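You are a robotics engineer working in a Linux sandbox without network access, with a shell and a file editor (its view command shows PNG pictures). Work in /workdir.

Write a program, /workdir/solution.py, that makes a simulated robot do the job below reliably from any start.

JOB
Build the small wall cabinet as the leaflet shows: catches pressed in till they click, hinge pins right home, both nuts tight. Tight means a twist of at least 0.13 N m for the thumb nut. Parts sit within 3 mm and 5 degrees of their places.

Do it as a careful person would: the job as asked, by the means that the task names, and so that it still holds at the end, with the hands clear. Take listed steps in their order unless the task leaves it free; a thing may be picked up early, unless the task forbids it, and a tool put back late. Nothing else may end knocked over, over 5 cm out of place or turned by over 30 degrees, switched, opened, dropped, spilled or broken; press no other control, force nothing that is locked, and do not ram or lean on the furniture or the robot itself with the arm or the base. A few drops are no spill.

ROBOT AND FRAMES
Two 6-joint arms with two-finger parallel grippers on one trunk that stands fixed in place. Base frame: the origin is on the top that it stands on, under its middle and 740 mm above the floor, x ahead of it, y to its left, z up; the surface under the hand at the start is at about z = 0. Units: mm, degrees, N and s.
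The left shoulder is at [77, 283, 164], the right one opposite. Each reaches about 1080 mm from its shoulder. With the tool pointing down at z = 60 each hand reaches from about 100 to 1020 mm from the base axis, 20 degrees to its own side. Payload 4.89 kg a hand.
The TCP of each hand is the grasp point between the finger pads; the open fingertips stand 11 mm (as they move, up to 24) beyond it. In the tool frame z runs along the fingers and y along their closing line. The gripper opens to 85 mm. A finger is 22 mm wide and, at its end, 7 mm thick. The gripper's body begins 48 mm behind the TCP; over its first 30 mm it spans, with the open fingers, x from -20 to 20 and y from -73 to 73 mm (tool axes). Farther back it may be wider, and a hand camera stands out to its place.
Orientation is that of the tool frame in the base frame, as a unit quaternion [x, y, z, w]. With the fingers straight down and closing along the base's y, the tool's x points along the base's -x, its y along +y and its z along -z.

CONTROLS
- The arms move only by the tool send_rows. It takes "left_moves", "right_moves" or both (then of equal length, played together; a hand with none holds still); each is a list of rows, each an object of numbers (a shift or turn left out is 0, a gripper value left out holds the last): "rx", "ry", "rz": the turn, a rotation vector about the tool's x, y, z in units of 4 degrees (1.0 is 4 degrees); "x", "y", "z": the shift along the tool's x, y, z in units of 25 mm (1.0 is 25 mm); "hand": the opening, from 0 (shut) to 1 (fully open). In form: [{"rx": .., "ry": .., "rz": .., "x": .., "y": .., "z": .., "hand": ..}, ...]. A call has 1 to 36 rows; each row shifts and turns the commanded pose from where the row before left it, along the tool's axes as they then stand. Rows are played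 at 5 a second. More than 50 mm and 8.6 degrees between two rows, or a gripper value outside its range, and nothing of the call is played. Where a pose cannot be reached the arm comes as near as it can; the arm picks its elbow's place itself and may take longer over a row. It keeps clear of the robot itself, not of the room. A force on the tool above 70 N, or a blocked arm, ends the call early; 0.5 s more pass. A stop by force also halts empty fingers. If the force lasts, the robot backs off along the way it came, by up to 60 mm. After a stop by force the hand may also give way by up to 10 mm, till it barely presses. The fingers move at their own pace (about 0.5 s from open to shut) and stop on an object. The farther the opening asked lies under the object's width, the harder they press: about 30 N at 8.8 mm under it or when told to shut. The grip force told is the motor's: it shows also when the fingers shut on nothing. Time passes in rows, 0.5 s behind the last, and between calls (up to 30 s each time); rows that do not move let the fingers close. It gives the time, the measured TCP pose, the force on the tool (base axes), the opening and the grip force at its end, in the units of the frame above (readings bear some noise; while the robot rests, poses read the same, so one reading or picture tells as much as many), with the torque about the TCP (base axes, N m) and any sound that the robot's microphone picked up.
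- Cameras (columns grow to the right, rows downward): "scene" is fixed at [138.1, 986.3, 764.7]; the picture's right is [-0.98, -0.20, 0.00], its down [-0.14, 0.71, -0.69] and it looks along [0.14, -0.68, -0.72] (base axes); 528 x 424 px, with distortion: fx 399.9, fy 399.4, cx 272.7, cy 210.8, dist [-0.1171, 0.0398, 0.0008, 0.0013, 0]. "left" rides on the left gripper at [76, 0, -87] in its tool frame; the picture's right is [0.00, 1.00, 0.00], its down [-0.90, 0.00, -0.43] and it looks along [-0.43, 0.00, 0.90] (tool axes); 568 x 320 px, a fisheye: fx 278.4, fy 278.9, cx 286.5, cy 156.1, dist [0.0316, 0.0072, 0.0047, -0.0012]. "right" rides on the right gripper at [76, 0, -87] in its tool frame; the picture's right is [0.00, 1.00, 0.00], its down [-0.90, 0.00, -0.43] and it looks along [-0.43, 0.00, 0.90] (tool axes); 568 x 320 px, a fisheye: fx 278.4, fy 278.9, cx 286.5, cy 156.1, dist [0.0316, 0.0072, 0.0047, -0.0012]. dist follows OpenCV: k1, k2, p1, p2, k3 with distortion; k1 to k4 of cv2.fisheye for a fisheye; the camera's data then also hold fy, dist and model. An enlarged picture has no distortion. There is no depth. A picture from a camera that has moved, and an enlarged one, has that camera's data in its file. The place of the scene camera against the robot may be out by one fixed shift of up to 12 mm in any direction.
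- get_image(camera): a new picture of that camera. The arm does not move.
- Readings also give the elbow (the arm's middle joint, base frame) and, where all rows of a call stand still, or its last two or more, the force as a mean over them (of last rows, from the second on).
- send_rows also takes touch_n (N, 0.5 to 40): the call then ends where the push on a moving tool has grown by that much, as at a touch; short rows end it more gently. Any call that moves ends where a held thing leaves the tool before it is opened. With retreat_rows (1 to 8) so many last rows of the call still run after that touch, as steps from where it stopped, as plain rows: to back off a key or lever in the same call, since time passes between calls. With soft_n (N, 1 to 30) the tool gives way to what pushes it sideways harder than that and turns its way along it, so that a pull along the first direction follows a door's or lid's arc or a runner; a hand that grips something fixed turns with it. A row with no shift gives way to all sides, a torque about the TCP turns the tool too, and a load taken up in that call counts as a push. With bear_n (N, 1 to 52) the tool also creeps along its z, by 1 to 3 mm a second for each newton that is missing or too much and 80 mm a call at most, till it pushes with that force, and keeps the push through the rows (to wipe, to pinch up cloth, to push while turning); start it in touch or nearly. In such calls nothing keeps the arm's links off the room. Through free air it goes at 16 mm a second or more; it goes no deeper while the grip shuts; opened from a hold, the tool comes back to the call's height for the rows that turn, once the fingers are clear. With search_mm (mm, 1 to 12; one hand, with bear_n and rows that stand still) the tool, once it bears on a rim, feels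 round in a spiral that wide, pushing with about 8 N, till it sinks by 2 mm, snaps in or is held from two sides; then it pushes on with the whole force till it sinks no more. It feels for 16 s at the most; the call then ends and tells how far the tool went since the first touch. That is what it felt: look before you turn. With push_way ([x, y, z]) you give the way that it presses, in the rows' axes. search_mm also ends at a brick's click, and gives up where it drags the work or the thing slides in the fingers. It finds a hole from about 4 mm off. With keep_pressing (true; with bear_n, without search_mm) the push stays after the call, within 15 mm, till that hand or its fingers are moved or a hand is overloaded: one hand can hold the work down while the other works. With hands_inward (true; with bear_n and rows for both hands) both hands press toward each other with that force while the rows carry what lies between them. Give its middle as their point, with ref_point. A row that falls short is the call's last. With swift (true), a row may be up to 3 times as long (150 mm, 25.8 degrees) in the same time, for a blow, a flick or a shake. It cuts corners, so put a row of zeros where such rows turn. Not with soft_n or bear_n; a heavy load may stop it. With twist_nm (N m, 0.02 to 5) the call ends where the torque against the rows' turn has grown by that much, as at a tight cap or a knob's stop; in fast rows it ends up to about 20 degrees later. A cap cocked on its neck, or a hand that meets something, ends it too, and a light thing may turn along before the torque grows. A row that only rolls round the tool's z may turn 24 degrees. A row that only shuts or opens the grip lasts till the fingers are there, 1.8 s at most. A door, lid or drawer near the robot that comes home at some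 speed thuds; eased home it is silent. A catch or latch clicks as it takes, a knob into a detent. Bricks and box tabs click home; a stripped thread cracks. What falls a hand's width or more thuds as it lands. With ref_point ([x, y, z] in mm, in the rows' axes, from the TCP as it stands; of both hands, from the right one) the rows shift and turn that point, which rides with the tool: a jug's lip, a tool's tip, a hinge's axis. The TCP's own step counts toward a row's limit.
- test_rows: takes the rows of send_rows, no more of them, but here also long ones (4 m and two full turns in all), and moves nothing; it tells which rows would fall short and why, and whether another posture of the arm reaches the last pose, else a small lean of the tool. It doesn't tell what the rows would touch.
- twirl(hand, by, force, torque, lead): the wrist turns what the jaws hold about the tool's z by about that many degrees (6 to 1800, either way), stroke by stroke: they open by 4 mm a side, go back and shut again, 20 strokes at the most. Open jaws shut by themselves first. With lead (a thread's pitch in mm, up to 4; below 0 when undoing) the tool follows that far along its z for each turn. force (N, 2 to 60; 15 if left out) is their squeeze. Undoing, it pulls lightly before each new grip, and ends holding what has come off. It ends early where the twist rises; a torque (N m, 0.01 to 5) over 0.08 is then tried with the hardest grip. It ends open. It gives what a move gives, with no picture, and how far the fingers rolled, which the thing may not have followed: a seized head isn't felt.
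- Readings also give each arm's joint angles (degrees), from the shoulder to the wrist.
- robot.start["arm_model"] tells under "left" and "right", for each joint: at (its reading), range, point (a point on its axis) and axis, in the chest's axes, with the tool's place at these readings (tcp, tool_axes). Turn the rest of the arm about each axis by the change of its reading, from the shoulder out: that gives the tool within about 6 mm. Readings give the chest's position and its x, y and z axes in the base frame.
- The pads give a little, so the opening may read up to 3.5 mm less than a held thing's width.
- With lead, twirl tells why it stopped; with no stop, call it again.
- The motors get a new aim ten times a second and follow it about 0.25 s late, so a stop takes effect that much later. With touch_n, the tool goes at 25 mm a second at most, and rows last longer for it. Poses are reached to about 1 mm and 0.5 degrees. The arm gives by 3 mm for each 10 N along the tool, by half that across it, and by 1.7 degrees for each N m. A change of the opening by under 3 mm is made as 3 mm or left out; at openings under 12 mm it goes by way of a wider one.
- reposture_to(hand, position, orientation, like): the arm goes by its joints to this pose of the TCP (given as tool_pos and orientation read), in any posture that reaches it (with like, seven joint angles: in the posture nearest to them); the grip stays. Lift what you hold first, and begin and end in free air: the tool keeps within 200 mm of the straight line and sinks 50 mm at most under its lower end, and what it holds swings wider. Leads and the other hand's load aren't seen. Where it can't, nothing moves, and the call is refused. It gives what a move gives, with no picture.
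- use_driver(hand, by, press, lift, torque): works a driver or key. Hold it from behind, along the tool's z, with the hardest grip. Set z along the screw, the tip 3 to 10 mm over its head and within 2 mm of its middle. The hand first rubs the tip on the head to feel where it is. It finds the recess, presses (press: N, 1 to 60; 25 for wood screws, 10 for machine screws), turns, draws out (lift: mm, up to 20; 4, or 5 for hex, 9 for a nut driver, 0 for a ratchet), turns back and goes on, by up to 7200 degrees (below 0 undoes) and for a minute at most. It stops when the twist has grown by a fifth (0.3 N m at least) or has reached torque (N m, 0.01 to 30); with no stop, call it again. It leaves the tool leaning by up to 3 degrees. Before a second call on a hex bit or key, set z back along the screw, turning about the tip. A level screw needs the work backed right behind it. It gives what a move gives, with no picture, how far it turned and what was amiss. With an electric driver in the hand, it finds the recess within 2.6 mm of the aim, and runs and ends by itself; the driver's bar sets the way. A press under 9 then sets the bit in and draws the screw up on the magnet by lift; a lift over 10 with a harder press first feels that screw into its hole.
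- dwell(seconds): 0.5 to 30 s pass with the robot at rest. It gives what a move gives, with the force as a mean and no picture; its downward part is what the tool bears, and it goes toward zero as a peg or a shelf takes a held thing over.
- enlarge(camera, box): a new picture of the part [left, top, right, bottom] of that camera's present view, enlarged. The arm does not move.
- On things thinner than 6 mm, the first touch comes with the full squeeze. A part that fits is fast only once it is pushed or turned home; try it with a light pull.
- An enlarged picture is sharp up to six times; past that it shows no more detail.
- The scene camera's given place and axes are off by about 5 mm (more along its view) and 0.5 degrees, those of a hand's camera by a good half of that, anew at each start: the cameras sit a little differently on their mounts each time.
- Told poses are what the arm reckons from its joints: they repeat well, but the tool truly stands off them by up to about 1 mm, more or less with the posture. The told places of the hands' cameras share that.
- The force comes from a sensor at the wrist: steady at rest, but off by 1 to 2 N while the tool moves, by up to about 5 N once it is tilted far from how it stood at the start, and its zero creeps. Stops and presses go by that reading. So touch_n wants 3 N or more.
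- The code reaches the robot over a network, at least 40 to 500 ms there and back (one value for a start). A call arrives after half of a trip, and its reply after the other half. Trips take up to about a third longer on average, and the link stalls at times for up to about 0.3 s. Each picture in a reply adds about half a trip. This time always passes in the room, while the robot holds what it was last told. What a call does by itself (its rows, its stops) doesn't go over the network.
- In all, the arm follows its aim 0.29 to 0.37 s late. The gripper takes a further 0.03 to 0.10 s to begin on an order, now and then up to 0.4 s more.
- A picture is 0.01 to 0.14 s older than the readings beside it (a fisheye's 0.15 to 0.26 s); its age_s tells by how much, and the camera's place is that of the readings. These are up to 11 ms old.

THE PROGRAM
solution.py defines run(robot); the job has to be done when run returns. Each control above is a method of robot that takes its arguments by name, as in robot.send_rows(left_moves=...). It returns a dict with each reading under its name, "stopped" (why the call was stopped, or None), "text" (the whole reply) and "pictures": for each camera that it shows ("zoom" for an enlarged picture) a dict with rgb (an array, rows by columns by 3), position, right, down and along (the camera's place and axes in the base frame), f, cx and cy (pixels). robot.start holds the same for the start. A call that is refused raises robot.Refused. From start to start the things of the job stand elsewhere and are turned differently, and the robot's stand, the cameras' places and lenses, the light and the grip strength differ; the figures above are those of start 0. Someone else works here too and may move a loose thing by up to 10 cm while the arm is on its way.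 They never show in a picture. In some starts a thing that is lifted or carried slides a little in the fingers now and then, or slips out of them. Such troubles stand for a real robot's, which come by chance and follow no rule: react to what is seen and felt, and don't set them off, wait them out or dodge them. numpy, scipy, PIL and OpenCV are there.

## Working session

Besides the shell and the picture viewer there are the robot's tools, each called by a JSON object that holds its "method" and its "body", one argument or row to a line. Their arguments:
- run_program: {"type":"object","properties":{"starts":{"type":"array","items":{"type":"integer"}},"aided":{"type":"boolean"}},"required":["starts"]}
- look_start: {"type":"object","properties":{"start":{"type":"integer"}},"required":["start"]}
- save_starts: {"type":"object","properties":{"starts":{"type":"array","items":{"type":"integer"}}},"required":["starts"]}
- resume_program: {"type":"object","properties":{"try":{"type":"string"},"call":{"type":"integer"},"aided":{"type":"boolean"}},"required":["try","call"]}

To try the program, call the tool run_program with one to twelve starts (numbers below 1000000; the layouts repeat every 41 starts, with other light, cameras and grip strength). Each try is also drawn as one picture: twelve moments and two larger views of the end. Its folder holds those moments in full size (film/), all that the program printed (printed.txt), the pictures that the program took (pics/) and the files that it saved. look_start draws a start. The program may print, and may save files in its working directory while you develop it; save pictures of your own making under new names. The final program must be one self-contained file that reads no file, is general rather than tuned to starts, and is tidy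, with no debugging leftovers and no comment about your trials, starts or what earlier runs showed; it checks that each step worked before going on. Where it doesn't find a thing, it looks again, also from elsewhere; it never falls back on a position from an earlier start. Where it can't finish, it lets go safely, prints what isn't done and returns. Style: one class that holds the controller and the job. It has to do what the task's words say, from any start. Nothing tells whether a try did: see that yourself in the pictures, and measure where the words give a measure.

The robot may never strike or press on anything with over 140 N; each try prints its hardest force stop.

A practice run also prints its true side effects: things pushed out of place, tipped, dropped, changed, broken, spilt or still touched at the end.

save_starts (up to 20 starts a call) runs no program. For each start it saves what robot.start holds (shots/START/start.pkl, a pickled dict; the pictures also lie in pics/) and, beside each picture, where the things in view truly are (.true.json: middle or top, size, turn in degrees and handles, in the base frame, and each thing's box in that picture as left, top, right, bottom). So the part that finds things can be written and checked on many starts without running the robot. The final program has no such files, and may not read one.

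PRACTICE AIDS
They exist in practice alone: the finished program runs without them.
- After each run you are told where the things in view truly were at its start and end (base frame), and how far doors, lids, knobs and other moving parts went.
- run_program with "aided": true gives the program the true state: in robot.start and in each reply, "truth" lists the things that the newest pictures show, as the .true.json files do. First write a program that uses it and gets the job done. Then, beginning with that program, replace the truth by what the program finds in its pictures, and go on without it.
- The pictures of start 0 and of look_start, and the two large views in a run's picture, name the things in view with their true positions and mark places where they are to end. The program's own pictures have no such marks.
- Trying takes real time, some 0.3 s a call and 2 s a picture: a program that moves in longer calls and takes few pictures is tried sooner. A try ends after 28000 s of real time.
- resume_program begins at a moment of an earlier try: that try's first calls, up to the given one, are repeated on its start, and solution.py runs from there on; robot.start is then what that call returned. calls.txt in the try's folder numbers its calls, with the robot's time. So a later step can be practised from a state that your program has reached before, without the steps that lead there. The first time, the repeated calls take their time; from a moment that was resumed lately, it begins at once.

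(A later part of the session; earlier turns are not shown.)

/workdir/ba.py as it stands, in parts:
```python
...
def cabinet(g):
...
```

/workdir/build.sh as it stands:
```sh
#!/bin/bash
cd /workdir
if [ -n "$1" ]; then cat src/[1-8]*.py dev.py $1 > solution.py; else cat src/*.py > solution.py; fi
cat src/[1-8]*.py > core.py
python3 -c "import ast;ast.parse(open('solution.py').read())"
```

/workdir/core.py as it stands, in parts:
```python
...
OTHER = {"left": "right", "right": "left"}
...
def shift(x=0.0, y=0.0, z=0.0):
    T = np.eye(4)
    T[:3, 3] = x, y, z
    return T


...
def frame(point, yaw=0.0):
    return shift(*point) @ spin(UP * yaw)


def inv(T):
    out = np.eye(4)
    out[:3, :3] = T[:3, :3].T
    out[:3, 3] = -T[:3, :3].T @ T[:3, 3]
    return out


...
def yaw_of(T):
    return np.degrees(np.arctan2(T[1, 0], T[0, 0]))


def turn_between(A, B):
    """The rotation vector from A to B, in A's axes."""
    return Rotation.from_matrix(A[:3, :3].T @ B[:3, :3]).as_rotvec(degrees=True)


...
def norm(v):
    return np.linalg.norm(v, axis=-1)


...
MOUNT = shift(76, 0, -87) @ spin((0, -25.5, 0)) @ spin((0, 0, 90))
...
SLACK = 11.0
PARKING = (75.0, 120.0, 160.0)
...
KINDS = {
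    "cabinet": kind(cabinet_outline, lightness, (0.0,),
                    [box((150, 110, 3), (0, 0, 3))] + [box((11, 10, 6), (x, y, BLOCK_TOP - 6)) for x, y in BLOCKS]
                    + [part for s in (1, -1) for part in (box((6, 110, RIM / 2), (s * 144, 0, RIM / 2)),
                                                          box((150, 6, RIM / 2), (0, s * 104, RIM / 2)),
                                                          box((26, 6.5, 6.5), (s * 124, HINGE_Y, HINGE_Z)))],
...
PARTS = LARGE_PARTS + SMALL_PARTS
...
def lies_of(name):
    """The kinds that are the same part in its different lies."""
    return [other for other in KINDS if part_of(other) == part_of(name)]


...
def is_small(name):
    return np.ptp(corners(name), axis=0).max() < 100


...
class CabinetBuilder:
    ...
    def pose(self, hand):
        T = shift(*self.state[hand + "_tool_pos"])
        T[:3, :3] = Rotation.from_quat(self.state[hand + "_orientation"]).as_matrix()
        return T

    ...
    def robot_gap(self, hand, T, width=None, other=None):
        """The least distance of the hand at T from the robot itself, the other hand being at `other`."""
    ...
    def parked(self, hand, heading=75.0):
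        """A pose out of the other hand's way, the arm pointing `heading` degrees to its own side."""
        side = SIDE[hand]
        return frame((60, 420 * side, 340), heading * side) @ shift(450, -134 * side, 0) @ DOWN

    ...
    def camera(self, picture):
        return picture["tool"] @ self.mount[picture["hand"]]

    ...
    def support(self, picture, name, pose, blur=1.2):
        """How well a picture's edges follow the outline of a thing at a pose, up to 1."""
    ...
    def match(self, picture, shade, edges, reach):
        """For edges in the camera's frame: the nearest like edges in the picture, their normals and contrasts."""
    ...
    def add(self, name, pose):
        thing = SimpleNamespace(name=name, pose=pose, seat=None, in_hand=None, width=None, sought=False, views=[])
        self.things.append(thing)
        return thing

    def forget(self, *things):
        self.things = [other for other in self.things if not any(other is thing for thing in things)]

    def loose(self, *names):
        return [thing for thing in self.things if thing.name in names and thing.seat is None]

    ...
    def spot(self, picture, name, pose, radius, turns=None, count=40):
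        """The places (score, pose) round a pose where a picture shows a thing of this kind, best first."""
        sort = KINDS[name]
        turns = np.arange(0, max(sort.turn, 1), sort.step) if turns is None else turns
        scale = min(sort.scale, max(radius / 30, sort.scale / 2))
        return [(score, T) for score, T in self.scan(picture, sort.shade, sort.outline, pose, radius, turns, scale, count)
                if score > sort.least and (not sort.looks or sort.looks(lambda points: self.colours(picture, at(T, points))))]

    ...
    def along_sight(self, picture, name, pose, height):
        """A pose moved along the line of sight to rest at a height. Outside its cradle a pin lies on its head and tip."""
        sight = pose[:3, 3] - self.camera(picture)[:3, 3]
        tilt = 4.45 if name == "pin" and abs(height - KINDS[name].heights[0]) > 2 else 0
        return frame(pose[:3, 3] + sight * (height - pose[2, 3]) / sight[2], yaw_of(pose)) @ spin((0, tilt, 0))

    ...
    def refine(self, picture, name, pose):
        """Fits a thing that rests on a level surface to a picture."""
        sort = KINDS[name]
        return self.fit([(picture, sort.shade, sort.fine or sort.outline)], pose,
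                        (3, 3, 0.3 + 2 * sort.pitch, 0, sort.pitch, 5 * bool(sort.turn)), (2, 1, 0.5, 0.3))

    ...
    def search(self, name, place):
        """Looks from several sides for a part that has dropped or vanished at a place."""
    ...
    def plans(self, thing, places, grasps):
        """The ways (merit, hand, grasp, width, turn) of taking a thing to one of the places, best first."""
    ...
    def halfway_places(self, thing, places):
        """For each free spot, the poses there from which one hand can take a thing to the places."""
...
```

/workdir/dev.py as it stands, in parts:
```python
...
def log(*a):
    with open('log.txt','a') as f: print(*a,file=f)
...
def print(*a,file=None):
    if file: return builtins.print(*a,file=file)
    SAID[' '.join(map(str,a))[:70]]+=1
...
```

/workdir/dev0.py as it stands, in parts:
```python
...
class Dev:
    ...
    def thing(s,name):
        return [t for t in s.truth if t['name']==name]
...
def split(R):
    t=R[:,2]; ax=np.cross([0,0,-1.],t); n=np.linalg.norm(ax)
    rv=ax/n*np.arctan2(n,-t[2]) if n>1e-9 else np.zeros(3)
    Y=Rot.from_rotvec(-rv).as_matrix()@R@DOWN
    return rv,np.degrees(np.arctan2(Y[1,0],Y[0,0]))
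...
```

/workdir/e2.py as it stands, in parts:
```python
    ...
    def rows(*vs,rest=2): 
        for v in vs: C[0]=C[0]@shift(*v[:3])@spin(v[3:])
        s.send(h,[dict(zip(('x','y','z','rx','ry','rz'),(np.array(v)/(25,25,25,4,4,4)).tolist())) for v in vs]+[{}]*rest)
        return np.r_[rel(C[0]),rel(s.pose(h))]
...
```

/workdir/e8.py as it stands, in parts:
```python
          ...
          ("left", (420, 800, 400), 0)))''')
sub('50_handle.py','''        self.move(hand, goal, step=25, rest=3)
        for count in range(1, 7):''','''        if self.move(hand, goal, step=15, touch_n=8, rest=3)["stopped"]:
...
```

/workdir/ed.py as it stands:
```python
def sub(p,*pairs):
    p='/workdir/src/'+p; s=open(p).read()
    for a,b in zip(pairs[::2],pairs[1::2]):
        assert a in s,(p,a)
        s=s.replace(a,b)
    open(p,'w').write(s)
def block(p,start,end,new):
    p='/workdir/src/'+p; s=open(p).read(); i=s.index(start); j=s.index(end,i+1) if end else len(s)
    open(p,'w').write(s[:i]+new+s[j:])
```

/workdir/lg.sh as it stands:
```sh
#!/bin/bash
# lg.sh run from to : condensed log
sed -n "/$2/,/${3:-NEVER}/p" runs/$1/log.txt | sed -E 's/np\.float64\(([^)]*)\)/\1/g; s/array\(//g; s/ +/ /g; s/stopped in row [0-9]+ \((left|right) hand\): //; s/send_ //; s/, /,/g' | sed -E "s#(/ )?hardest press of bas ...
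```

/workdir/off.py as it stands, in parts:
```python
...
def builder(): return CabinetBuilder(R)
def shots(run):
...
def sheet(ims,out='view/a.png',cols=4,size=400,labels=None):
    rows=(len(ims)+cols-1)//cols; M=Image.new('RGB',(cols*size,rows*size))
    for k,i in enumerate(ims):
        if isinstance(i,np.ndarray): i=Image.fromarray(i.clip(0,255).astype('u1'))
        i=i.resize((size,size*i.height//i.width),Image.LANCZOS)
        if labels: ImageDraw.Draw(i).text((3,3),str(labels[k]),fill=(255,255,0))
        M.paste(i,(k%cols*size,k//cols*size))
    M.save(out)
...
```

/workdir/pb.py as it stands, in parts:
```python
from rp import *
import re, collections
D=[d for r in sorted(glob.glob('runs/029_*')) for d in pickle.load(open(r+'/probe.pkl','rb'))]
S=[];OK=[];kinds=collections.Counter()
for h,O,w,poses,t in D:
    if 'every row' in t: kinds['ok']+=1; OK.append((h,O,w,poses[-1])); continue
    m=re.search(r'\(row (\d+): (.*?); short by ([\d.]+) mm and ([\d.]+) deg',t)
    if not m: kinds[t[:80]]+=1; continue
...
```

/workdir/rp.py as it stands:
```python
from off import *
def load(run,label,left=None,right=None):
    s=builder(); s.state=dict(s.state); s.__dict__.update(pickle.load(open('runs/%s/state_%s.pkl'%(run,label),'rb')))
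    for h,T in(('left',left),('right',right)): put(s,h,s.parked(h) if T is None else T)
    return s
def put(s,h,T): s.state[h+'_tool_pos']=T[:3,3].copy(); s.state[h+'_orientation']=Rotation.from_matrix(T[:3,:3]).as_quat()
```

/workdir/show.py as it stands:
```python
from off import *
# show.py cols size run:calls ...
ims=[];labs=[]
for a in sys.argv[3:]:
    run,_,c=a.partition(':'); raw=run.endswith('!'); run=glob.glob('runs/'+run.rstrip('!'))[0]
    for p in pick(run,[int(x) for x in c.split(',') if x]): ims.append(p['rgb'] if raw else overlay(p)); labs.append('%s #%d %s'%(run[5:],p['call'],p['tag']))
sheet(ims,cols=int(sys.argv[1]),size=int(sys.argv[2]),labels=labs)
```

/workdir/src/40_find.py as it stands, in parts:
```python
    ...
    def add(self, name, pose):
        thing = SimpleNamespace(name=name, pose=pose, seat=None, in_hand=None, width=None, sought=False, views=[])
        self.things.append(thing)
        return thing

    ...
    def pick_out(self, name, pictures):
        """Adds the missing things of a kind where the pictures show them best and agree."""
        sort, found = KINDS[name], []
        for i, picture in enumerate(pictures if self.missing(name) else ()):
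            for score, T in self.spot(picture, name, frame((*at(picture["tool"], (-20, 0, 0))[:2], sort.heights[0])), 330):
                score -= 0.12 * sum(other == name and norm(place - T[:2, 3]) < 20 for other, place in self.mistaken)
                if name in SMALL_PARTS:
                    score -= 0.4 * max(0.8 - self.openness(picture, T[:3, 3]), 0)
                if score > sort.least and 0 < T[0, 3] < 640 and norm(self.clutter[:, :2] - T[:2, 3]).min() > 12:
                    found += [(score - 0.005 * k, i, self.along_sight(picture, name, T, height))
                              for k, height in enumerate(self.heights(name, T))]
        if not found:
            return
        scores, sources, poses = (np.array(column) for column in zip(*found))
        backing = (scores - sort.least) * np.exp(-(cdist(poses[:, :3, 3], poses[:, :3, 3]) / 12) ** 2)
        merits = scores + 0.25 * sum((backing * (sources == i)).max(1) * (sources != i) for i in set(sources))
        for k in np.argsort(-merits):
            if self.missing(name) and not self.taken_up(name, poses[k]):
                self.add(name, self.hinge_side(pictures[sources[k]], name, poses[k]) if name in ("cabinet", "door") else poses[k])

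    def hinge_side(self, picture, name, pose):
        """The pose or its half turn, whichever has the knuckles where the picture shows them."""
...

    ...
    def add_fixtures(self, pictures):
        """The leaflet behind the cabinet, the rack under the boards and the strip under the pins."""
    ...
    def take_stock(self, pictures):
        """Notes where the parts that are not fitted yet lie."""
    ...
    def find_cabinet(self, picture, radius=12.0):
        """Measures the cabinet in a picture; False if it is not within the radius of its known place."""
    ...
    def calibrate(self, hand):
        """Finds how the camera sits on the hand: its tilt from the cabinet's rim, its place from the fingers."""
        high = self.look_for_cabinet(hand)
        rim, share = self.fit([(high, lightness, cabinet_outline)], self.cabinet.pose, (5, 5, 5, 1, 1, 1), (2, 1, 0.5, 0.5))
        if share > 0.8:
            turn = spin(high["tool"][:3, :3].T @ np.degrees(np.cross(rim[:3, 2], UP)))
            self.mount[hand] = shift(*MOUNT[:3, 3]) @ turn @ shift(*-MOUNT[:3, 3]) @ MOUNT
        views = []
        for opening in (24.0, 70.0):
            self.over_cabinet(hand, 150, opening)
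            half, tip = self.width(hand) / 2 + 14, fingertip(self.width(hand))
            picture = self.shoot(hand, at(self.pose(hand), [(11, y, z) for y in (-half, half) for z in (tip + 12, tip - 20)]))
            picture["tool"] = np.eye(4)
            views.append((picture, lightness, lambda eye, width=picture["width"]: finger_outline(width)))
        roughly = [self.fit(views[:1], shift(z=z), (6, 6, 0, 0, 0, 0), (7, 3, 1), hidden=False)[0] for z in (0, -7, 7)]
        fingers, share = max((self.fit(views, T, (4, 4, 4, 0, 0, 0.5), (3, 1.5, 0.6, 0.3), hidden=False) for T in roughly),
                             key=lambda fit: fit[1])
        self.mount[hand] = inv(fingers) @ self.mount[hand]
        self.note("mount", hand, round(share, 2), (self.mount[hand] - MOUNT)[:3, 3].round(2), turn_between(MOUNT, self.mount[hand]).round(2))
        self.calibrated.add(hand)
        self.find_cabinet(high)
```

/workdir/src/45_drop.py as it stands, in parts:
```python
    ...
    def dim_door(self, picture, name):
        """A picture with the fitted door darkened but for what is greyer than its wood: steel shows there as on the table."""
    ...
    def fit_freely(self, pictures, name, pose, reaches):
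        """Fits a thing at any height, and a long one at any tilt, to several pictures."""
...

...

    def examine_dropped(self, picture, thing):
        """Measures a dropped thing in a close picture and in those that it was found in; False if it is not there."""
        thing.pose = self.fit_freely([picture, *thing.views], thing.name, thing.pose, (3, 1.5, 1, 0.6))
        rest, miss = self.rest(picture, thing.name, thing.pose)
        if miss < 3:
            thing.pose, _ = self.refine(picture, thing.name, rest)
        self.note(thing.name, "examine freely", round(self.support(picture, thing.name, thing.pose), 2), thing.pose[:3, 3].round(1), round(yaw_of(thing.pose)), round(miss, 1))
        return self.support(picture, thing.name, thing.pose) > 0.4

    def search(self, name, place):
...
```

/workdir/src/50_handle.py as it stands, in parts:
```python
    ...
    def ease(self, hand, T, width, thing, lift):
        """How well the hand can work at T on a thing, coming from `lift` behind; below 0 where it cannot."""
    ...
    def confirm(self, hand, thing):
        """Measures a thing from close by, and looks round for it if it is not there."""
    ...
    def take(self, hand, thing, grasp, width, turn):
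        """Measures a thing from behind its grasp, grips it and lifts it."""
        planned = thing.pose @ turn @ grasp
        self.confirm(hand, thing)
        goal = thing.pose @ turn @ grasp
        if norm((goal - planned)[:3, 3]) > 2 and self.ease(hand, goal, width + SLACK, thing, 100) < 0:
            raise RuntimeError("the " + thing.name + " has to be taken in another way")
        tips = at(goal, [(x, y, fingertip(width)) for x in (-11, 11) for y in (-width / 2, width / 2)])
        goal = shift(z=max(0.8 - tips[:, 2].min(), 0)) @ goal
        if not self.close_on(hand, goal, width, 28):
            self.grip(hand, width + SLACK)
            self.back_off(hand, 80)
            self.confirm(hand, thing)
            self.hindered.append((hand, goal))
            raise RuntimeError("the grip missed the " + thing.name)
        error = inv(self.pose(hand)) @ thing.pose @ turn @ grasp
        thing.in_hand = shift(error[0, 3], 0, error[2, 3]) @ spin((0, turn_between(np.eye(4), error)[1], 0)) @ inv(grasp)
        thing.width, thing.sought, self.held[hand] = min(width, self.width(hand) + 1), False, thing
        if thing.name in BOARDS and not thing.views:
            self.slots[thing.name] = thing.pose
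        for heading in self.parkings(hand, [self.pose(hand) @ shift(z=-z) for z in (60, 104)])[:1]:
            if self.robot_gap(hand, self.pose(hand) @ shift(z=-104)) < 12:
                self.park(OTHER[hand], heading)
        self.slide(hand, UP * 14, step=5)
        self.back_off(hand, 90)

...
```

```bash
cd /workdir && cat > t.py <<'E'
from rp import *
import re
s=load('036_start356','near_base')
L={int(m[1]):m[2] for m in re.finditer(r'#(\d+) test (.*)',open('runs/036_start356/log.txt').read())}
C={int(l.split()[0]):l.split()[-1] for l in open('runs/036_start356/calls.txt') if l[0].isdigit()}
print([ (k,v[:4]) for k,v in C.items() if k>52 and v!='test_rows'])
nuts=sorted(s.loose('nut'),key=lambda t:norm(t.pose[:2,3]-(60,420))); s.forget(nuts[1]); nut=nuts[0]
sort=KINDS['nut']
places=[s.cabinet.pose@frame((48,90,140),y) for y in range(0,360,45)]
P=s.plans(nut,places,sort.grasps); print(len(P))
spots=s.halfway_places(nut,places); rests=[p for poses in islice(spots,2) for p in poses]
P=s.plans(nut,rests,sort.grasps+list(sort.makeshift)); print(len(P))
for m,h,g,w,S in P[:30]:
    T=nut.pose@S@g
    gap=max(min(s.robot_gap(h,U,w+SLACK,s.parked(OTHER[h],a)) for U in (T,T@shift(z=-100))) for a in PARKING)
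    print(round(m),h,'z',T[:3,2].round(2),'x',T[:3,0].round(2),'gap %.0f'%gap)
print([ (k,re.search(r'(left|right).*row (\d+): (.*); short by ([\d.]+)',v).groups()) for k,v in L.items() if k>52][::4][:30])
E
python3 t.py; ls pb*.py; head -c 1800 pb4.py
```

```text
[(53, 'dwel'), (55, 'send'), (73, 'send'), (74, 'send')]
0
15
734 right z [-0.39  0.11 -0.91] x [ 0.88 -0.24 -0.41] gap -5
728 right z [-0.57  0.15 -0.81] x [-0.78  0.21  0.59] gap -1
725 right z [-0.57  0.15 -0.81] x [ 0.78 -0.21 -0.59] gap -1
723 right z [-0.35  0.2  -0.91] x [ 0.79 -0.46 -0.41] gap -7
718 left z [-0.51  0.29 -0.81] x [-0.7   0.4   0.59] gap -4
717 left z [-0.57  0.15 -0.81] x [ 0.78 -0.21 -0.59] gap -1
715 right z [-0.51  0.29 -0.81] x [-0.7   0.4   0.59] gap -4
714 right z [-0.51  0.29 -0.81] x [ 0.7  -0.4  -0.59] gap -4
706 left z [-0.51  0.29 -0.81] x [ 0.7  -0.4  -0.59] gap -4
698 right z [-0.59  0.   -0.81] x [-0.81  0.    0.59] gap -7
692 right z [-0.59  0.   -0.81] x [ 0.81 -0.   -0.59] gap -7
689 left z [-0.59  0.   -0.81] x [ 0.81 -0.   -0.59] gap -7
677 left z [-0.54  0.54 -0.64] x [-0.45  0.45  0.77] gap -5
659 right z [-0.54  0.54 -0.64] x [-0.45  0.45  0.77] gap -5
628 left z [-0.44  0.76 -0.47] x [-0.23  0.41  0.88] gap -8
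[(56, ('right', '23', "the arm would meet the robot's body", '34.0')), (60, ('right', '8', "the arm would meet the robot's body", '18.0')), (64, ('right', '24', "the arm would meet the robot's body", '19.0')), (68, ('right', '21', "the arm would meet the robot's body", '40.0')), (75, ('left', '29', "the arm would meet the robot's body", '21.0')), (79, ('left', '29', "the arm would meet the robot's body", '19.0')), (83, ('right', '29', "the arm would meet the robot's body", '25.0')), (87, ('right', '29', "the arm would meet the robot's body", '22.0')), (91, ('left', '29', "the arm would meet the robot's body", '23.0')), (95, ('right', '29', "the arm would meet the robot's body", '38.0')), (99, ('right', '29', "the arm would meet the robot's body", '38.0')), (103, ('left', '29', "the arm would meet the robot's body", '34.0')), (107, ('left', '29', "the arm would meet the robot's body", '25.0')), (111, ('right', '29', "the arm would meet the robot's body", '26.0')), (115, ('left', '29', "the arm would meet the robot's body", '31.0')), (119, ('left', '29', "the arm would meet the robot's body", '21.0')), (123, ('left', '29', "the arm would meet the robot's body", '34.0')), (127, ('left', '29', "the arm would meet the robot's body", '19.0')), (131, ('left', '29', "the arm would meet the robot's body", '23.0')), (135, ('left', '29', "the arm would meet the robot's body", '25.0')), (139, ('right', '29', "the arm would meet the robot's body", '26.0')), (143, ('left', '29', "the arm would meet the robot's body", '31.0')), (147, ('right', '29', "the arm would meet the robot's body", '38.0')), (151, ('right', '29', "the arm would meet the robot's body", '41.0')), (155, ('right', '29', "the arm would meet the robot's body", '25.0')), (159, ('right', '29', "the arm would meet the robot's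 body", '21.0')), (163, ('right', '29', "the arm would meet the robot's body", '36.0')), (167, ('right', '29', "the arm would meet the robot's body", '38.0')), (171, ('right', '29', "the arm would meet the robot's body", '22.0')), (175, ('right', '29', "the arm would meet the robot's body", '21.0'))]
pb.py
pb2.py
pb3.py
pb4.py
from pb import *
im=Image.new('RGB',(1400,700),'white'); d=ImageDraw.Draw(im)
for k,c in enumerate(((60,420),(0,0))):
    for r in(50,75,100,125): d.ellipse([k*700+350-2.3*r,350-2.3*r,k*700+350+2.3*r,350+2.3*r],outline=(200,200,200))
for h,O,w,T,why,mm,L,u in S:
    if 'body' not in why: continue
    tips=at(T,[(x,y,24) for x in(-11,11) for y in(-w/2-7,w/2+7)]); z=at(T,(0,0,24))[2]
    k=int(norm(T[:2,3])<norm(T[:2,3]-(60,420))); c=np.array(((60,420),(0,0))[k])
    p=min(tips,key=lambda p:norm(p[:2]-c))[:2]-c; lean=np.degrees(np.arccos(-T[2,2]))
    if lean<25: continue
    X,Y=k*700+350+2.3*p[0],350-2.3*p[1]; d.ellipse([X-2,Y-2,X+2,Y+2],fill=(255,0,0) if z<10 else (0,160,0) if z<60 else (0,0,255))
im.save('view/a.png')
```

```bash
cd /workdir && python3 show.py 3 460 036_start309:56,502,538,547,609,448 2>&1 | tail -1; ls runs/036_start309/p4[3-9]*.pkl | tr '\n' ' '; W=200 ./lg.sh 036_start309 "#96 SETB" "== again nut" | grep -v " test " | tail; grep -n "^43[0-9]" runs/036_start309/calls.txt | tr '\n' ' '
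```

```text
KeyError: 448
runs/036_start309/p446.pkl runs/036_start309/p449.pkl runs/036_start309/p452.pkl runs/036_start309/p455.pkl runs/036_start309/p460.pkl runs/036_start309/p463.pkl runs/036_start309/p466.pkl runs/036_start309/p469.pkl runs/036_start309/p472.pkl runs/036_start309/p475.pkl runs/036_start309/p478.pkl runs/036_start309/p481.pkl runs/036_start309/p484.pkl runs/036_start309/p487.pkl runs/036_start309/p490.pkl runs/036_start309/p493.pkl runs/036_start309/p496.pkl runs/036_start309/p499.pkl #288 SETBACK hide nut no way to put the nut down
#312 SETBACK hide nut no way to put the nut down
#336 SETBACK hide nut no way to put the nut down
#360 SETBACK hide nut no way to put the nut down
#384 SETBACK hide nut no way to put the nut down
#408 SETBACK hide nut no way to put the nut down
#432 SETBACK hide nut no way to put the nut down
 #438 282s l touch_n=3.5 [155.1,-168.3,45.8] F [-0.7,-1.2,1.3] T [0.2,-0.09,0.08] w 0.0 | the held thing left the tool; the commanded pose is now the measured one
#438 LOST nut [ 155.1 -168.3 45.8]
== again nut at call 442,292 s,cpu 211
430:430 270.4 s test_rows 431:431 270.5 s test_rows 432:432 270.7 s test_rows 433:433 271.5 s test_rows 434:434 274.4 s send_rows 435:435 276.6 s send_rows 436:436 278.3 s send_rows 437:437 280.1 s send_rows 438:438 281.6 s send_rows 439:439 283.3 s send_rows 
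```

```bash
cd /workdir && python3 show.py 3 460 036_start309:56,502,538,547,609,449
```

```text
(no output)
```

View /workdir/view/a.png

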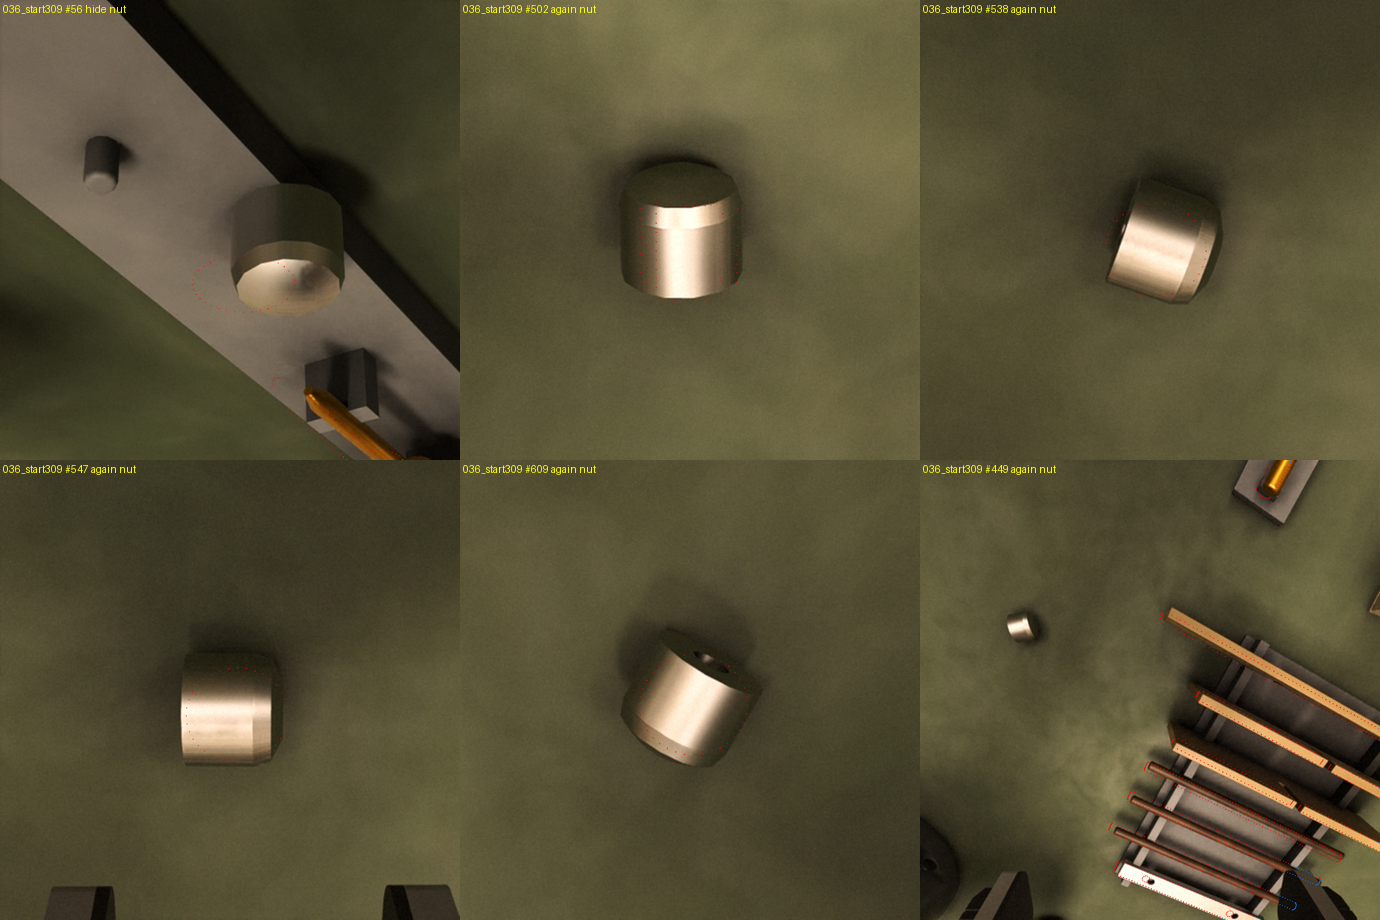

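```bash
cd /workdir && cat > t.py <<'E'
from rp import *
import re
s=builder(); rows=[]
for run in sorted(glob.glob('runs/0[23][0-9]_start*')):
    if not os.path.exists(run+'/log.txt'): continue
    L=open(run+'/log.txt').read().split('\n')
    hits=[(i,re.match(r'#(\d+) (.*) examine freely (\S+) \[(.*)\] (\S+) (\S+)',l)) for i,l in enumerate(L)]
    hits=[(i,m) for i,m in hits if m and m[2].split()[-1] in('nut','spacer','catch')]
    if not hits: continue
    try: P={p['call']:p for p in shots(run)}
    except Exception as e: print(run,e); continue
    for i,m in hits:
        if int(m[1]) not in P or m[2] not in KINDS: continue
        p=P[int(m[1])]; s.mount[p['hand']]=p['mount']; pos=[float(x) for x in m[4].split()]
        if pos[2]>60: continue
        nxt=[x for x in L[i+1:i+5] if 'grip' in x or 'SETB' in x][:1]
        T=frame(pos,float(m[5]))
        rows.append((run,int(m[1]),m[2],T,nxt[0][:60] if nxt else ''))
        print(run[5:],m[1],m[2],np.round(pos),m[3],'|',*['%.2f'%s.support(p,m[2],T,b) for b in (1.2,2.5,4,6)],'|',(nxt[0].split(None,1)[1][:26] if nxt else ''))
pickle.dump(rows,open('closeups.pkl','wb'))
E
python3 t.py
```

```text
Traceback (most recent call last):
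  File "/workdir/t.py", line 14, in <module>
    p=P[int(m[1])]; s.mount[p['hand']]=p['mount']; pos=[float(x) for x in m[4].split()]
                                                        ~~~~~^^^
ValueError: could not convert string to float: '84.5]'
```

```bash
cd /workdir && sed -i 's/\\\[(\.\*)\\\] (\\S+) (\\S+)/\\[([^]]*)\\] (-?\\d+) (\\S+)$/' t.py && python3 t.py
```

```text
034_start293 418 spacer [319. 255.  10.] 0.93 | 0.93 0.94 0.94 0.94 | grip 13.9 [0.  0.4 0.4] [ 
034_start296 511 spacer [130. 142.  10.] 0.94 | 0.94 0.94 0.94 0.94 | grip 13.7 [-0.5 -0.3  0.1]
034_start303 857 lying nut [497. 308.  20.] 0.23 | 0.24 0.23 0.23 0.22 | SETBACK nut 2 the lying nu
034_start305 658 lying nut [204. 148.  10.] 0.52 | 0.52 0.69 0.77 0.81 | grip 19.1 [-0.8  2.4  0.9]
034_start308 107 standing catch [ 296. -100.   10.] 0.38 | 0.36 0.57 0.73 0.81 | SETBACK catch 1 the standi
034_start308 133 lying catch [ 119. -122.    7.] 0.7 | 0.71 0.77 0.78 0.80 | grip 14.0 [0.3 1.5 0. ] [-
034_start308 635 lying nut [298. 133.  10.] 0.43 | 0.43 0.61 0.74 0.80 | grip 19.2 [-0.7  1.2  1.7]
034_start308 696 upturned nut [204. -76.   9.] 0.85 | 0.86 0.91 0.92 0.92 | grip 18.5 [-0.4 -0.4  3.7]
034_start309 490 spacer [59. 47. 10.] 0.94 | 0.94 0.95 0.95 0.95 | grip 13.6 [0. 0. 1.] [ 0.0
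034_start309 524 spacer [140.  96.  10.] 0.93 | 0.93 0.94 0.94 0.94 | grip 12.8 [ 0.4  0.1 -0.3]
035_start333 518 lying spacer [132. 126.   7.] 0.76 | 0.76 0.84 0.87 0.89 | grip 24.8 [-0.7  1.5 -1.9]
035_start333 530 lying spacer [132. 126.   7.] 0.74 | 0.74 0.83 0.87 0.89 | SETBACK spacer 1 the grip 
035_start333 535 lying spacer [132. 125.   7.] 0.73 | 0.72 0.79 0.83 0.87 | grip 12.7 [-0.2  0.2  0.4]
035_start339 185 lying catch [ 217. -130.    7.] 0.76 | 0.76 0.84 0.86 0.87 | grip 13.6 [-0.1  0.6  0.3]
035_start343 92 lying catch [98. 87.  7.] 0.72 | 0.71 0.81 0.83 0.84 | grip 13.9 [ 1.5  0.3 -1.5]
035_start344 514 nut [ 91. -29.   9.] 0.85 | 0.84 0.89 0.91 0.92 | grip 19.9 [-0.2 -0.4  0.7]
035_start345 144 lying catch [138. 290.   7.] 0.72 | 0.70 0.78 0.79 0.79 | grip 20.7 [-0.2 -0.5  0. ]
035_start354 639 nut [63. 13.  8.] -0.02 | -0.04 -0.03 -0.05 -0.06 | SETBACK nut 1 the nut was 
035_start354 669 lying nut [64. 15. 10.] 0.11 | 0.13 0.14 0.14 0.13 | SETBACK nut 1 the lying nu
035_start354 689 nut [62. 13.  8.] 0.07 | 0.06 0.03 -0.00 -0.04 | SETBACK nut 1 the nut was 
035_start354 707 nut [61. 14.  8.] -0.0 | -0.00 -0.02 -0.03 -0.05 | SETBACK nut 1 the nut was 
035_start354 725 lying nut [65. 14. 10.] 0.36 | 0.34 0.44 0.51 0.55 | SETBACK nut 1 the lying nu
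035_start354 918 lying nut [458. 540.  20.] 0.4 | 0.39 0.45 0.46 0.46 | SETBACK nut 2 the lying nu
035_start354 1273 lying nut [306. 485.  20.] 0.43 | 0.43 0.47 0.49 0.52 | grip 31.6 [1.2 1.1 1.6] [ 
035_start354 1281 lying nut [306. 485.  20.] 0.43 | 0.43 0.48 0.50 0.51 | SETBACK nut 2 the grip mis
035_start354 1287 lying nut [305. 488.  20.] 0.25 | 0.25 0.37 0.44 0.50 | SETBACK nut 2 the lying nu
035_start356 172 standing catch [503. 201.  16.] 0.92 | 0.92 0.93 0.93 0.93 | grip 13.5 [-0.4 -0.1  0.6]
035_start357 153 lying catch [ 81. -10.   7.] 0.21 | 0.23 0.24 0.27 0.30 | SETBACK catch 2 the lying 
035_start357 201 lying catch [ 81. -10.   7.] 0.2 | 0.19 0.21 0.25 0.33 | SETBACK catch 2 the lying 
035_start357 247 upturned catch [ 83. -12.  10.] 0.27 | 0.32 0.40 0.47 0.50 | SETBACK catch 2 the upturn
036_start309 502 lying nut [ 106. -142.   10.] 0.33 | 0.33 0.49 0.57 0.61 | SETBACK again nut the lyin
036_start309 538 nut [ 105. -140.    8.] 0.47 | 0.47 0.60 0.75 0.81 | grip 17.2 [ 0.3  0.2 -0.1]
036_start309 547 nut [ 103. -141.    8.] 0.36 | 0.36 0.50 0.62 0.76 | SETBACK again nut the nut 
036_start309 609 nut [ 104. -143.    8.] 0.21 | 0.22 0.24 0.27 0.30 | SETBACK again nut the nut 
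```

```bash
cd /workdir && cat > t.py <<'E'
from rp import *
s=builder(); rows=pickle.load(open('closeups.pkl','rb')); cache={}; ims=[];labs=[]
for run,c,name,T,nxt in rows:
    if run not in cache: cache={run:{p['call']:p for p in shots(run)}}
    p=cache[run][c]; s.mount[p['hand']]=p['mount']; out=[]
    if any(k in run for k in('357',)) or ('354' in run and c<720): continue
    ground=T[2,3]-min(KINDS[name].heights)
    for n in lies_of(name):
        sort=KINDS[n]; g=s.along_sight(p,n,T,ground+min(sort.heights))
        sp=s.spot(p,n,g,7,np.arange(0,max(sort.turn,1),10),2)
        best=(0,0,None)
        for sc,U in sp:
            U,sh=s.refine(p,n,U); v=(s.support(p,n,U,3),sh,sc,U)
            if v[0]>best[0]: best=v
        if best[0]: out.append('%s sup %.2f sh %.2f sc %.2f y%d'%(n.split()[0][:3],*best[:3],yaw_of(best[3])))
    print(run[5:8],run[-3:],c,name,round(yaw_of(T)),'|',' ; '.join(out),'|',nxt.split(None,1)[1][:12])
    if (run[-3:],c) in(('308',107),('308',635),('305',658),('354',1273),('303',857),('354',725),('308',696),('333',518)): ims.append(p['rgb']); labs.append('%s %d %s'%(run[-3:],c,name))
sheet(ims,cols=4,size=350,labels=labs)
E
python3 t.py
```

```text
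034 293 418 spacer 0 | spa sup 0.94 sh 1.00 sc 0.93 y0 | grip 13.9 [0
034 296 511 spacer 0 | spa sup 0.94 sh 1.00 sc 0.94 y0 | grip 13.7 [-
034 303 857 lying nut 93 |  | SETBACK nut 
034 305 658 lying nut 169 | nut sup 0.61 sh 0.50 sc 0.68 y169 ; lyi sup 0.73 sh 0.55 sc 0.77 y-13 | grip 19.1 [-
034 308 107 standing catch 0 |  | SETBACK catc
034 308 133 lying catch 166 | lyi sup 0.77 sh 0.68 sc 0.79 y166 ; upt sup 0.56 sh 0.48 sc 0.57 y166 | grip 14.0 [0
034 308 635 lying nut -4 | lyi sup 0.69 sh 0.48 sc 0.77 y-2 | grip 19.2 [-
034 308 696 upturned nut 0 | upt sup 0.91 sh 0.56 sc 0.90 y0 | grip 18.5 [-
034 309 490 spacer 0 | spa sup 0.95 sh 1.00 sc 0.94 y0 | grip 13.6 [0
034 309 524 spacer 0 | spa sup 0.94 sh 1.00 sc 0.94 y0 | grip 12.8 [ 
035 333 518 lying spacer 24 | lyi sup 0.85 sh 0.86 sc 0.85 y23 | grip 24.8 [-
035 333 530 lying spacer 24 | lyi sup 0.85 sh 0.86 sc 0.86 y23 | SETBACK spac
035 333 535 lying spacer 24 | lyi sup 0.81 sh 0.69 sc 0.83 y24 | grip 12.7 [-
035 339 185 lying catch -129 | lyi sup 0.85 sh 0.73 sc 0.85 y-129 ; upt sup 0.68 sh 0.39 sc 0.69 y-129 | grip 13.6 [-
035 343 92 lying catch 7 | lyi sup 0.82 sh 0.77 sc 0.81 y6 ; upt sup 0.57 sh 0.41 sc 0.61 y7 | grip 13.9 [ 
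035 344 514 nut 0 | nut sup 0.90 sh 0.75 sc 0.88 y0 ; lyi sup 0.70 sh 0.38 sc 0.71 y-97 | grip 19.9 [-
035 345 144 lying catch 41 | lyi sup 0.79 sh 0.90 sc 0.78 y40 ; upt sup 0.51 sh 0.30 sc 0.54 y40 | grip 20.7 [-
035 354 725 lying nut 91 | nut sup 0.86 sh 0.78 sc 0.85 y91 ; lyi sup 0.66 sh 0.42 sc 0.69 y-68 | SETBACK nut 
035 354 918 lying nut 17 |  | SETBACK nut 
035 354 1273 lying nut -162 |  | grip 31.6 [1
035 354 1281 lying nut -163 |  | SETBACK nut 
035 354 1287 lying nut -161 |  | SETBACK nut 
035 356 172 standing catch 0 | lyi sup 0.54 sh 0.20 sc 0.62 y-25 ; sta sup 0.93 sh 1.00 sc 0.92 y0 | grip 13.5 [-
036 309 502 lying nut 45 | nut sup 0.60 sh 0.33 sc 0.69 y45 ; lyi sup 0.71 sh 0.50 sc 0.76 y42 | SETBACK agai
036 309 538 nut 0 | nut sup 0.59 sh 0.39 sc 0.72 y0 ; lyi sup 0.73 sh 0.58 sc 0.78 y39 | grip 17.2 [ 
036 309 547 nut 0 | nut sup 0.71 sh 0.39 sc 0.71 y0 ; lyi sup 0.69 sh 0.53 sc 0.80 y60 | SETBACK agai
036 309 609 nut 0 | lyi sup 0.54 sh 0.50 sc 0.75 y60 | SETBACK agai
```

View /workdir/view/a.png

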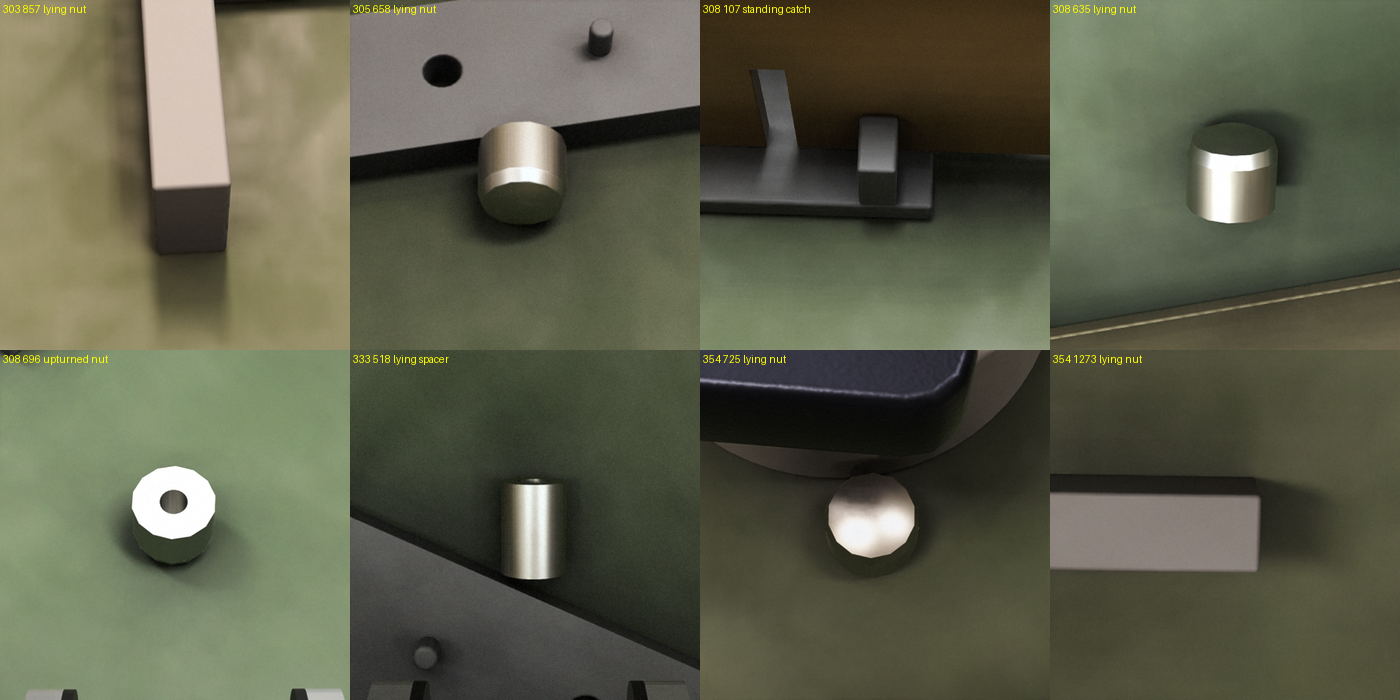

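```bash
cd /workdir && grep -h -A3 "examine freely" runs/0[23][0-9]_start*/log.txt | awk '/examine freely/{if(l)print l; l=$0; got=0; next} !got&&/grip|SETBACK/{l=l" => "substr($0,1,34); got=1} END{print l}' | grep -v "nut\|spacer\|catch" | sed -E 's/ +/ /g; s/examine freely//; s/\[.*\] -?[0-9]+ ([0-9.]+) =>/miss \1/' | cut -c1-70 | sort -k2,2 | awk '{printf "%s; ", $0} NR%3==0{print ""}' | cut -c1-220 | head -40
cat > e.py <<'E'
from ed import *
sub('45_drop.py','''    def examine_dropped(self, picture, thing):
        """Measures a dropped thing in a close picture and in those that it was found in; False if it is not there."""
        thing.pose = self.fit_freely([picture, *thing.views], thing.name, thing.pose, (3, 1.5, 1, 0.6))
        rest, miss = self.rest(picture, thing.name, thing.pose)
        if miss < 3:
            thing.pose, _ = self.refine(picture, thing.name, rest)
''','''    def lies_seen(self, picture, name, pose):
        """The lies (score, name, pose) in which a close picture shows a small part that rests near a pose."""
        ground = pose[2, 3] - min(KINDS[name].heights)
        for lie in lies_of(name) if is_small(name) and name != "pin" else ():
            guess = self.along_sight(picture, lie, pose, ground + min(KINDS[lie].heights))
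            turns = np.arange(-20, 21, 10) if lie == name and KINDS[lie].turn else None
            yield from ((score, lie, T) for score, T in self.spot(picture, lie, guess, 7, turns, 1))

    def examine_dropped(self, picture, thing):
        """Measures a dropped thing in a close picture and in those that it was found in; False if it is not there."""
        thing.pose = self.fit_freely([picture, *thing.views], thing.name, thing.pose, (3, 1.5, 1, 0.6))
        rest, miss = self.rest(picture, thing.name, thing.pose)
        score = 0
        if miss < 3:
            score, thing.name, rest = max(self.lies_seen(picture, thing.name, rest), key=lambda lie: lie[0],
                                          default=(0, thing.name, rest))
            thing.pose, _ = self.refine(picture, thing.name, rest)
''','''        return self.support(picture, thing.name, thing.pose) > 0.4
''','''        return score > 0.62 or self.support(picture, thing.name, thing.pose) > 0.45
''')
sub('50_handle.py','''        planned = thing.pose @ turn @ grasp
        self.confirm(hand, thing)
        goal = thing.pose @ turn @ grasp
        if norm((goal - planned)[:3, 3]) > 2 and self.ease(hand, goal, width + SLACK, thing, 100) < 0:
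''','''        name, planned = thing.name, thing.pose @ turn @ grasp
        self.confirm(hand, thing)
        goal = thing.pose @ turn @ grasp
        if thing.name != name or norm(turn_between(planned, goal)) > 45 \\
                or norm((goal - planned)[:3, 3]) > 2 and self.ease(hand, goal, width + SLACK, thing, 100) < 0:
''')
E
PYTHONPATH=. python3 e.py; ./build.sh; cat > t.py <<'E'
from rp import *
import re
s=builder()
for run in sorted(glob.glob('runs/03[4-6]_start*')):
    L=open(run+'/log.txt').read().split('\n')
    hits=[(i,re.match(r'#(\d+) (.*) examine freely (\S+) \[([^]]*)\] (-?\d+) (\S+)$',l)) for i,l in enumerate(L)]
    hits=[(i,m) for i,m in hits if m and m[2].split()[-1] in('nut','spacer','catch') and float(m[4].split()[2])>60]
    if not hits: continue
    P={p['call']:p for p in shots(run)}
    for i,m in hits:
        p=P[int(m[1])]; s.mount[p['hand']]=p['mount']; pos=[float(x) for x in m[4].split()]; s.things=[]
        for n,pose,seat,*_ in p['things']: s.add(n,pose).seat=seat
        nxt=[x for x in L[i+1:i+5] if 'grip' in x or 'SETB' in x][:1]
        q=s.dim_door(p,m[2])
        print(run[5:],m[1],m[2],np.round(pos),m[3],m[6],[('%.2f'%a,b) for a,b,_ in s.lies_seen(q,m[2],frame(pos,float(m[5])))],(nxt[0].split(None,1)[1][:12] if nxt else ''))
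E
python3 t.py
```

```text
#328 bar  0.93 [ 353.8 -351.5 19.4] [-0. 0.1 0.1] [-0. 0.2 -0. ] => #3; #630 bar  0.92 [ 280.5 -301.3 21.6] [-0.1 0.3 0.5] [-0. -0.2 -0. ] => ; #225 fallen shelf  0.66 [419.3 54.9 89.1] [-0. -0. 0.1] [ 0.4 -0. -0.1; 
#286 fallen shelf  0.69 [467.9 127.5 55.8] [-5.1 5.5 14.2] [ 6.4 3. -8; #290 fallen divider  0.81 [377.1 41.7 88.8] [ 0. 0. -0.1] [-0.3 0. 0. ; #294 fallen shelf  0.78 [468.1 127.5 55.5] [ 0.1 -0. -0.3] [ 0.3 -0. 0; 
#299 fallen shelf  0.82 [467.8 127.5 55.9] [-0.3 0. 0.4] [-0.5 -0. -0.; #611 fallen divider  0.47 miss 84.5 #616 grip 6.3 [ 1.3 -1.6 2.6] [; #157 pin  0.87 [293.2 355.7 6.5] [ 0.1 0.3 -0.4] [0. 1.8 0.6] => #162 ; 
#203 pin  0.63 [304.8 485.7 6.3] [-0. 0.2 -0.3] [0. 3.8 1.5] => #208 g; #429 rail  0.86 [ 414. -273.7 25.1] [0.1 0.3 0.6] [-0. 0.1 0. ] => #43; #255 shelf  0.87 miss 1.6 #260 grip 5.9 [-0.8 1. 0.6] [; 
035_start328 506 nut [395. 134.  98.] 0.59 1.0 [('0.79', 'nut')] grip 20.0 [0
035_start331 452 spacer [378. -80. 100.] 0.94 1.8 [('0.94', 'spacer')] grip 13.7 [0
035_start344 547 nut [ 460. -166.  100.] 0.6 1.1 [('0.78', 'nut'), ('0.61', 'lying nut')] grip 19.9 [-
035_start345 530 spacer [362. 210. 107.] 0.93 0.8 [('0.94', 'spacer')] grip 13.6 [-
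035_start354 1000 nut [504. 132. 106.] 0.06 3.0 [] SETBACK nut 
035_start357 265 upturned catch [ 209. -180.   74.] 0.13 1.8 [] SETBACK catc
```

```bash
cd /workdir && cat > e.py <<'E'
from ed import *
sub('45_drop.py','''thing.pose) > 0.45
''','''thing.pose) > (0.5 if is_small(thing.name) else 0.4)
''')
sub('40_find.py','''width=None, sought=False, views=[])''','''width=None, sought=False, views=[],
                                source=None)''',
'''                self.add(name, self.hinge_side(pictures[sources[k]], name, poses[k]) if name in ("cabinet", "door") else poses[k])
''','''                picture = pictures[sources[k]]
                pose = self.hinge_side(picture, name, poses[k]) if name in ("cabinet", "door") else poses[k]
                self.add(name, pose).source = picture["hand"], picture["tool"]
''',
'''        self.calibrated.add(hand)
        self.find_cabinet(high)
''','''        self.calibrated.add(hand)
        self.find_cabinet(high)
        for thing in self.loose(*PARTS):
            if thing.source[0] == hand:
                picture = {"hand": hand, "tool": thing.source[1]}
                seen = self.camera(picture) @ inv(picture["tool"] @ MOUNT) @ thing.pose
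                thing.pose = self.along_sight(picture, thing.name, seen, thing.pose[2, 3])
        self.add_fixtures(())
''')
E
PYTHONPATH=. python3 e.py; ./build.sh; cat > t.py <<'E'
from rp import *
import re
E0=[];E1=[]
for run in sys.argv[1:]:
    st=load(run,'making_room'); P=shots('runs/'+run)
    first=[p for p in P if p['tag'].startswith('look') and not p['things']]
    s=builder(); s.state=st.state; s.take_stock(first); s.mount=st.mount
    L=open('runs/'+run+'/log.txt').read().replace('np.float64','')
    ex=[(m[1],np.array([float(x) for x in m[2].split(',')])) for m in re.finditer(r'#\d+ (.*) examine \[\(\([\d.]+\), \([\d.]+\), array\(\[([^]]*)\]',L)]
    for t in s.loose(*PARTS):
        h,tool=t.source; pic={'hand':h,'tool':tool}
        new=s.along_sight(pic,t.name,s.camera(pic)@inv(tool@MOUNT)@t.pose,t.pose[2,3])
        c=[q for n,q in ex if n==t.name and norm(q[:2]-t.pose[:2,3])<12]
        if c: E0.append(norm(c[0][:2]-t.pose[:2,3])); E1.append(norm(c[0][:2]-new[:2,3]))
print(len(E0),'before',np.percentile(E0,(50,90,100)),'after',np.percentile(E1,(50,90,100)))
E
(python3 t.py 035_start328 035_start356 035_start343 & python3 t.py 035_start331 035_start345 035_start344; wait)
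```

```text
47 before [ 4.23  9.68 11.62] after [1.15 2.88 4.78]
47 before [2.66 5.4  8.07] after [0.94 1.9  3.08]
```

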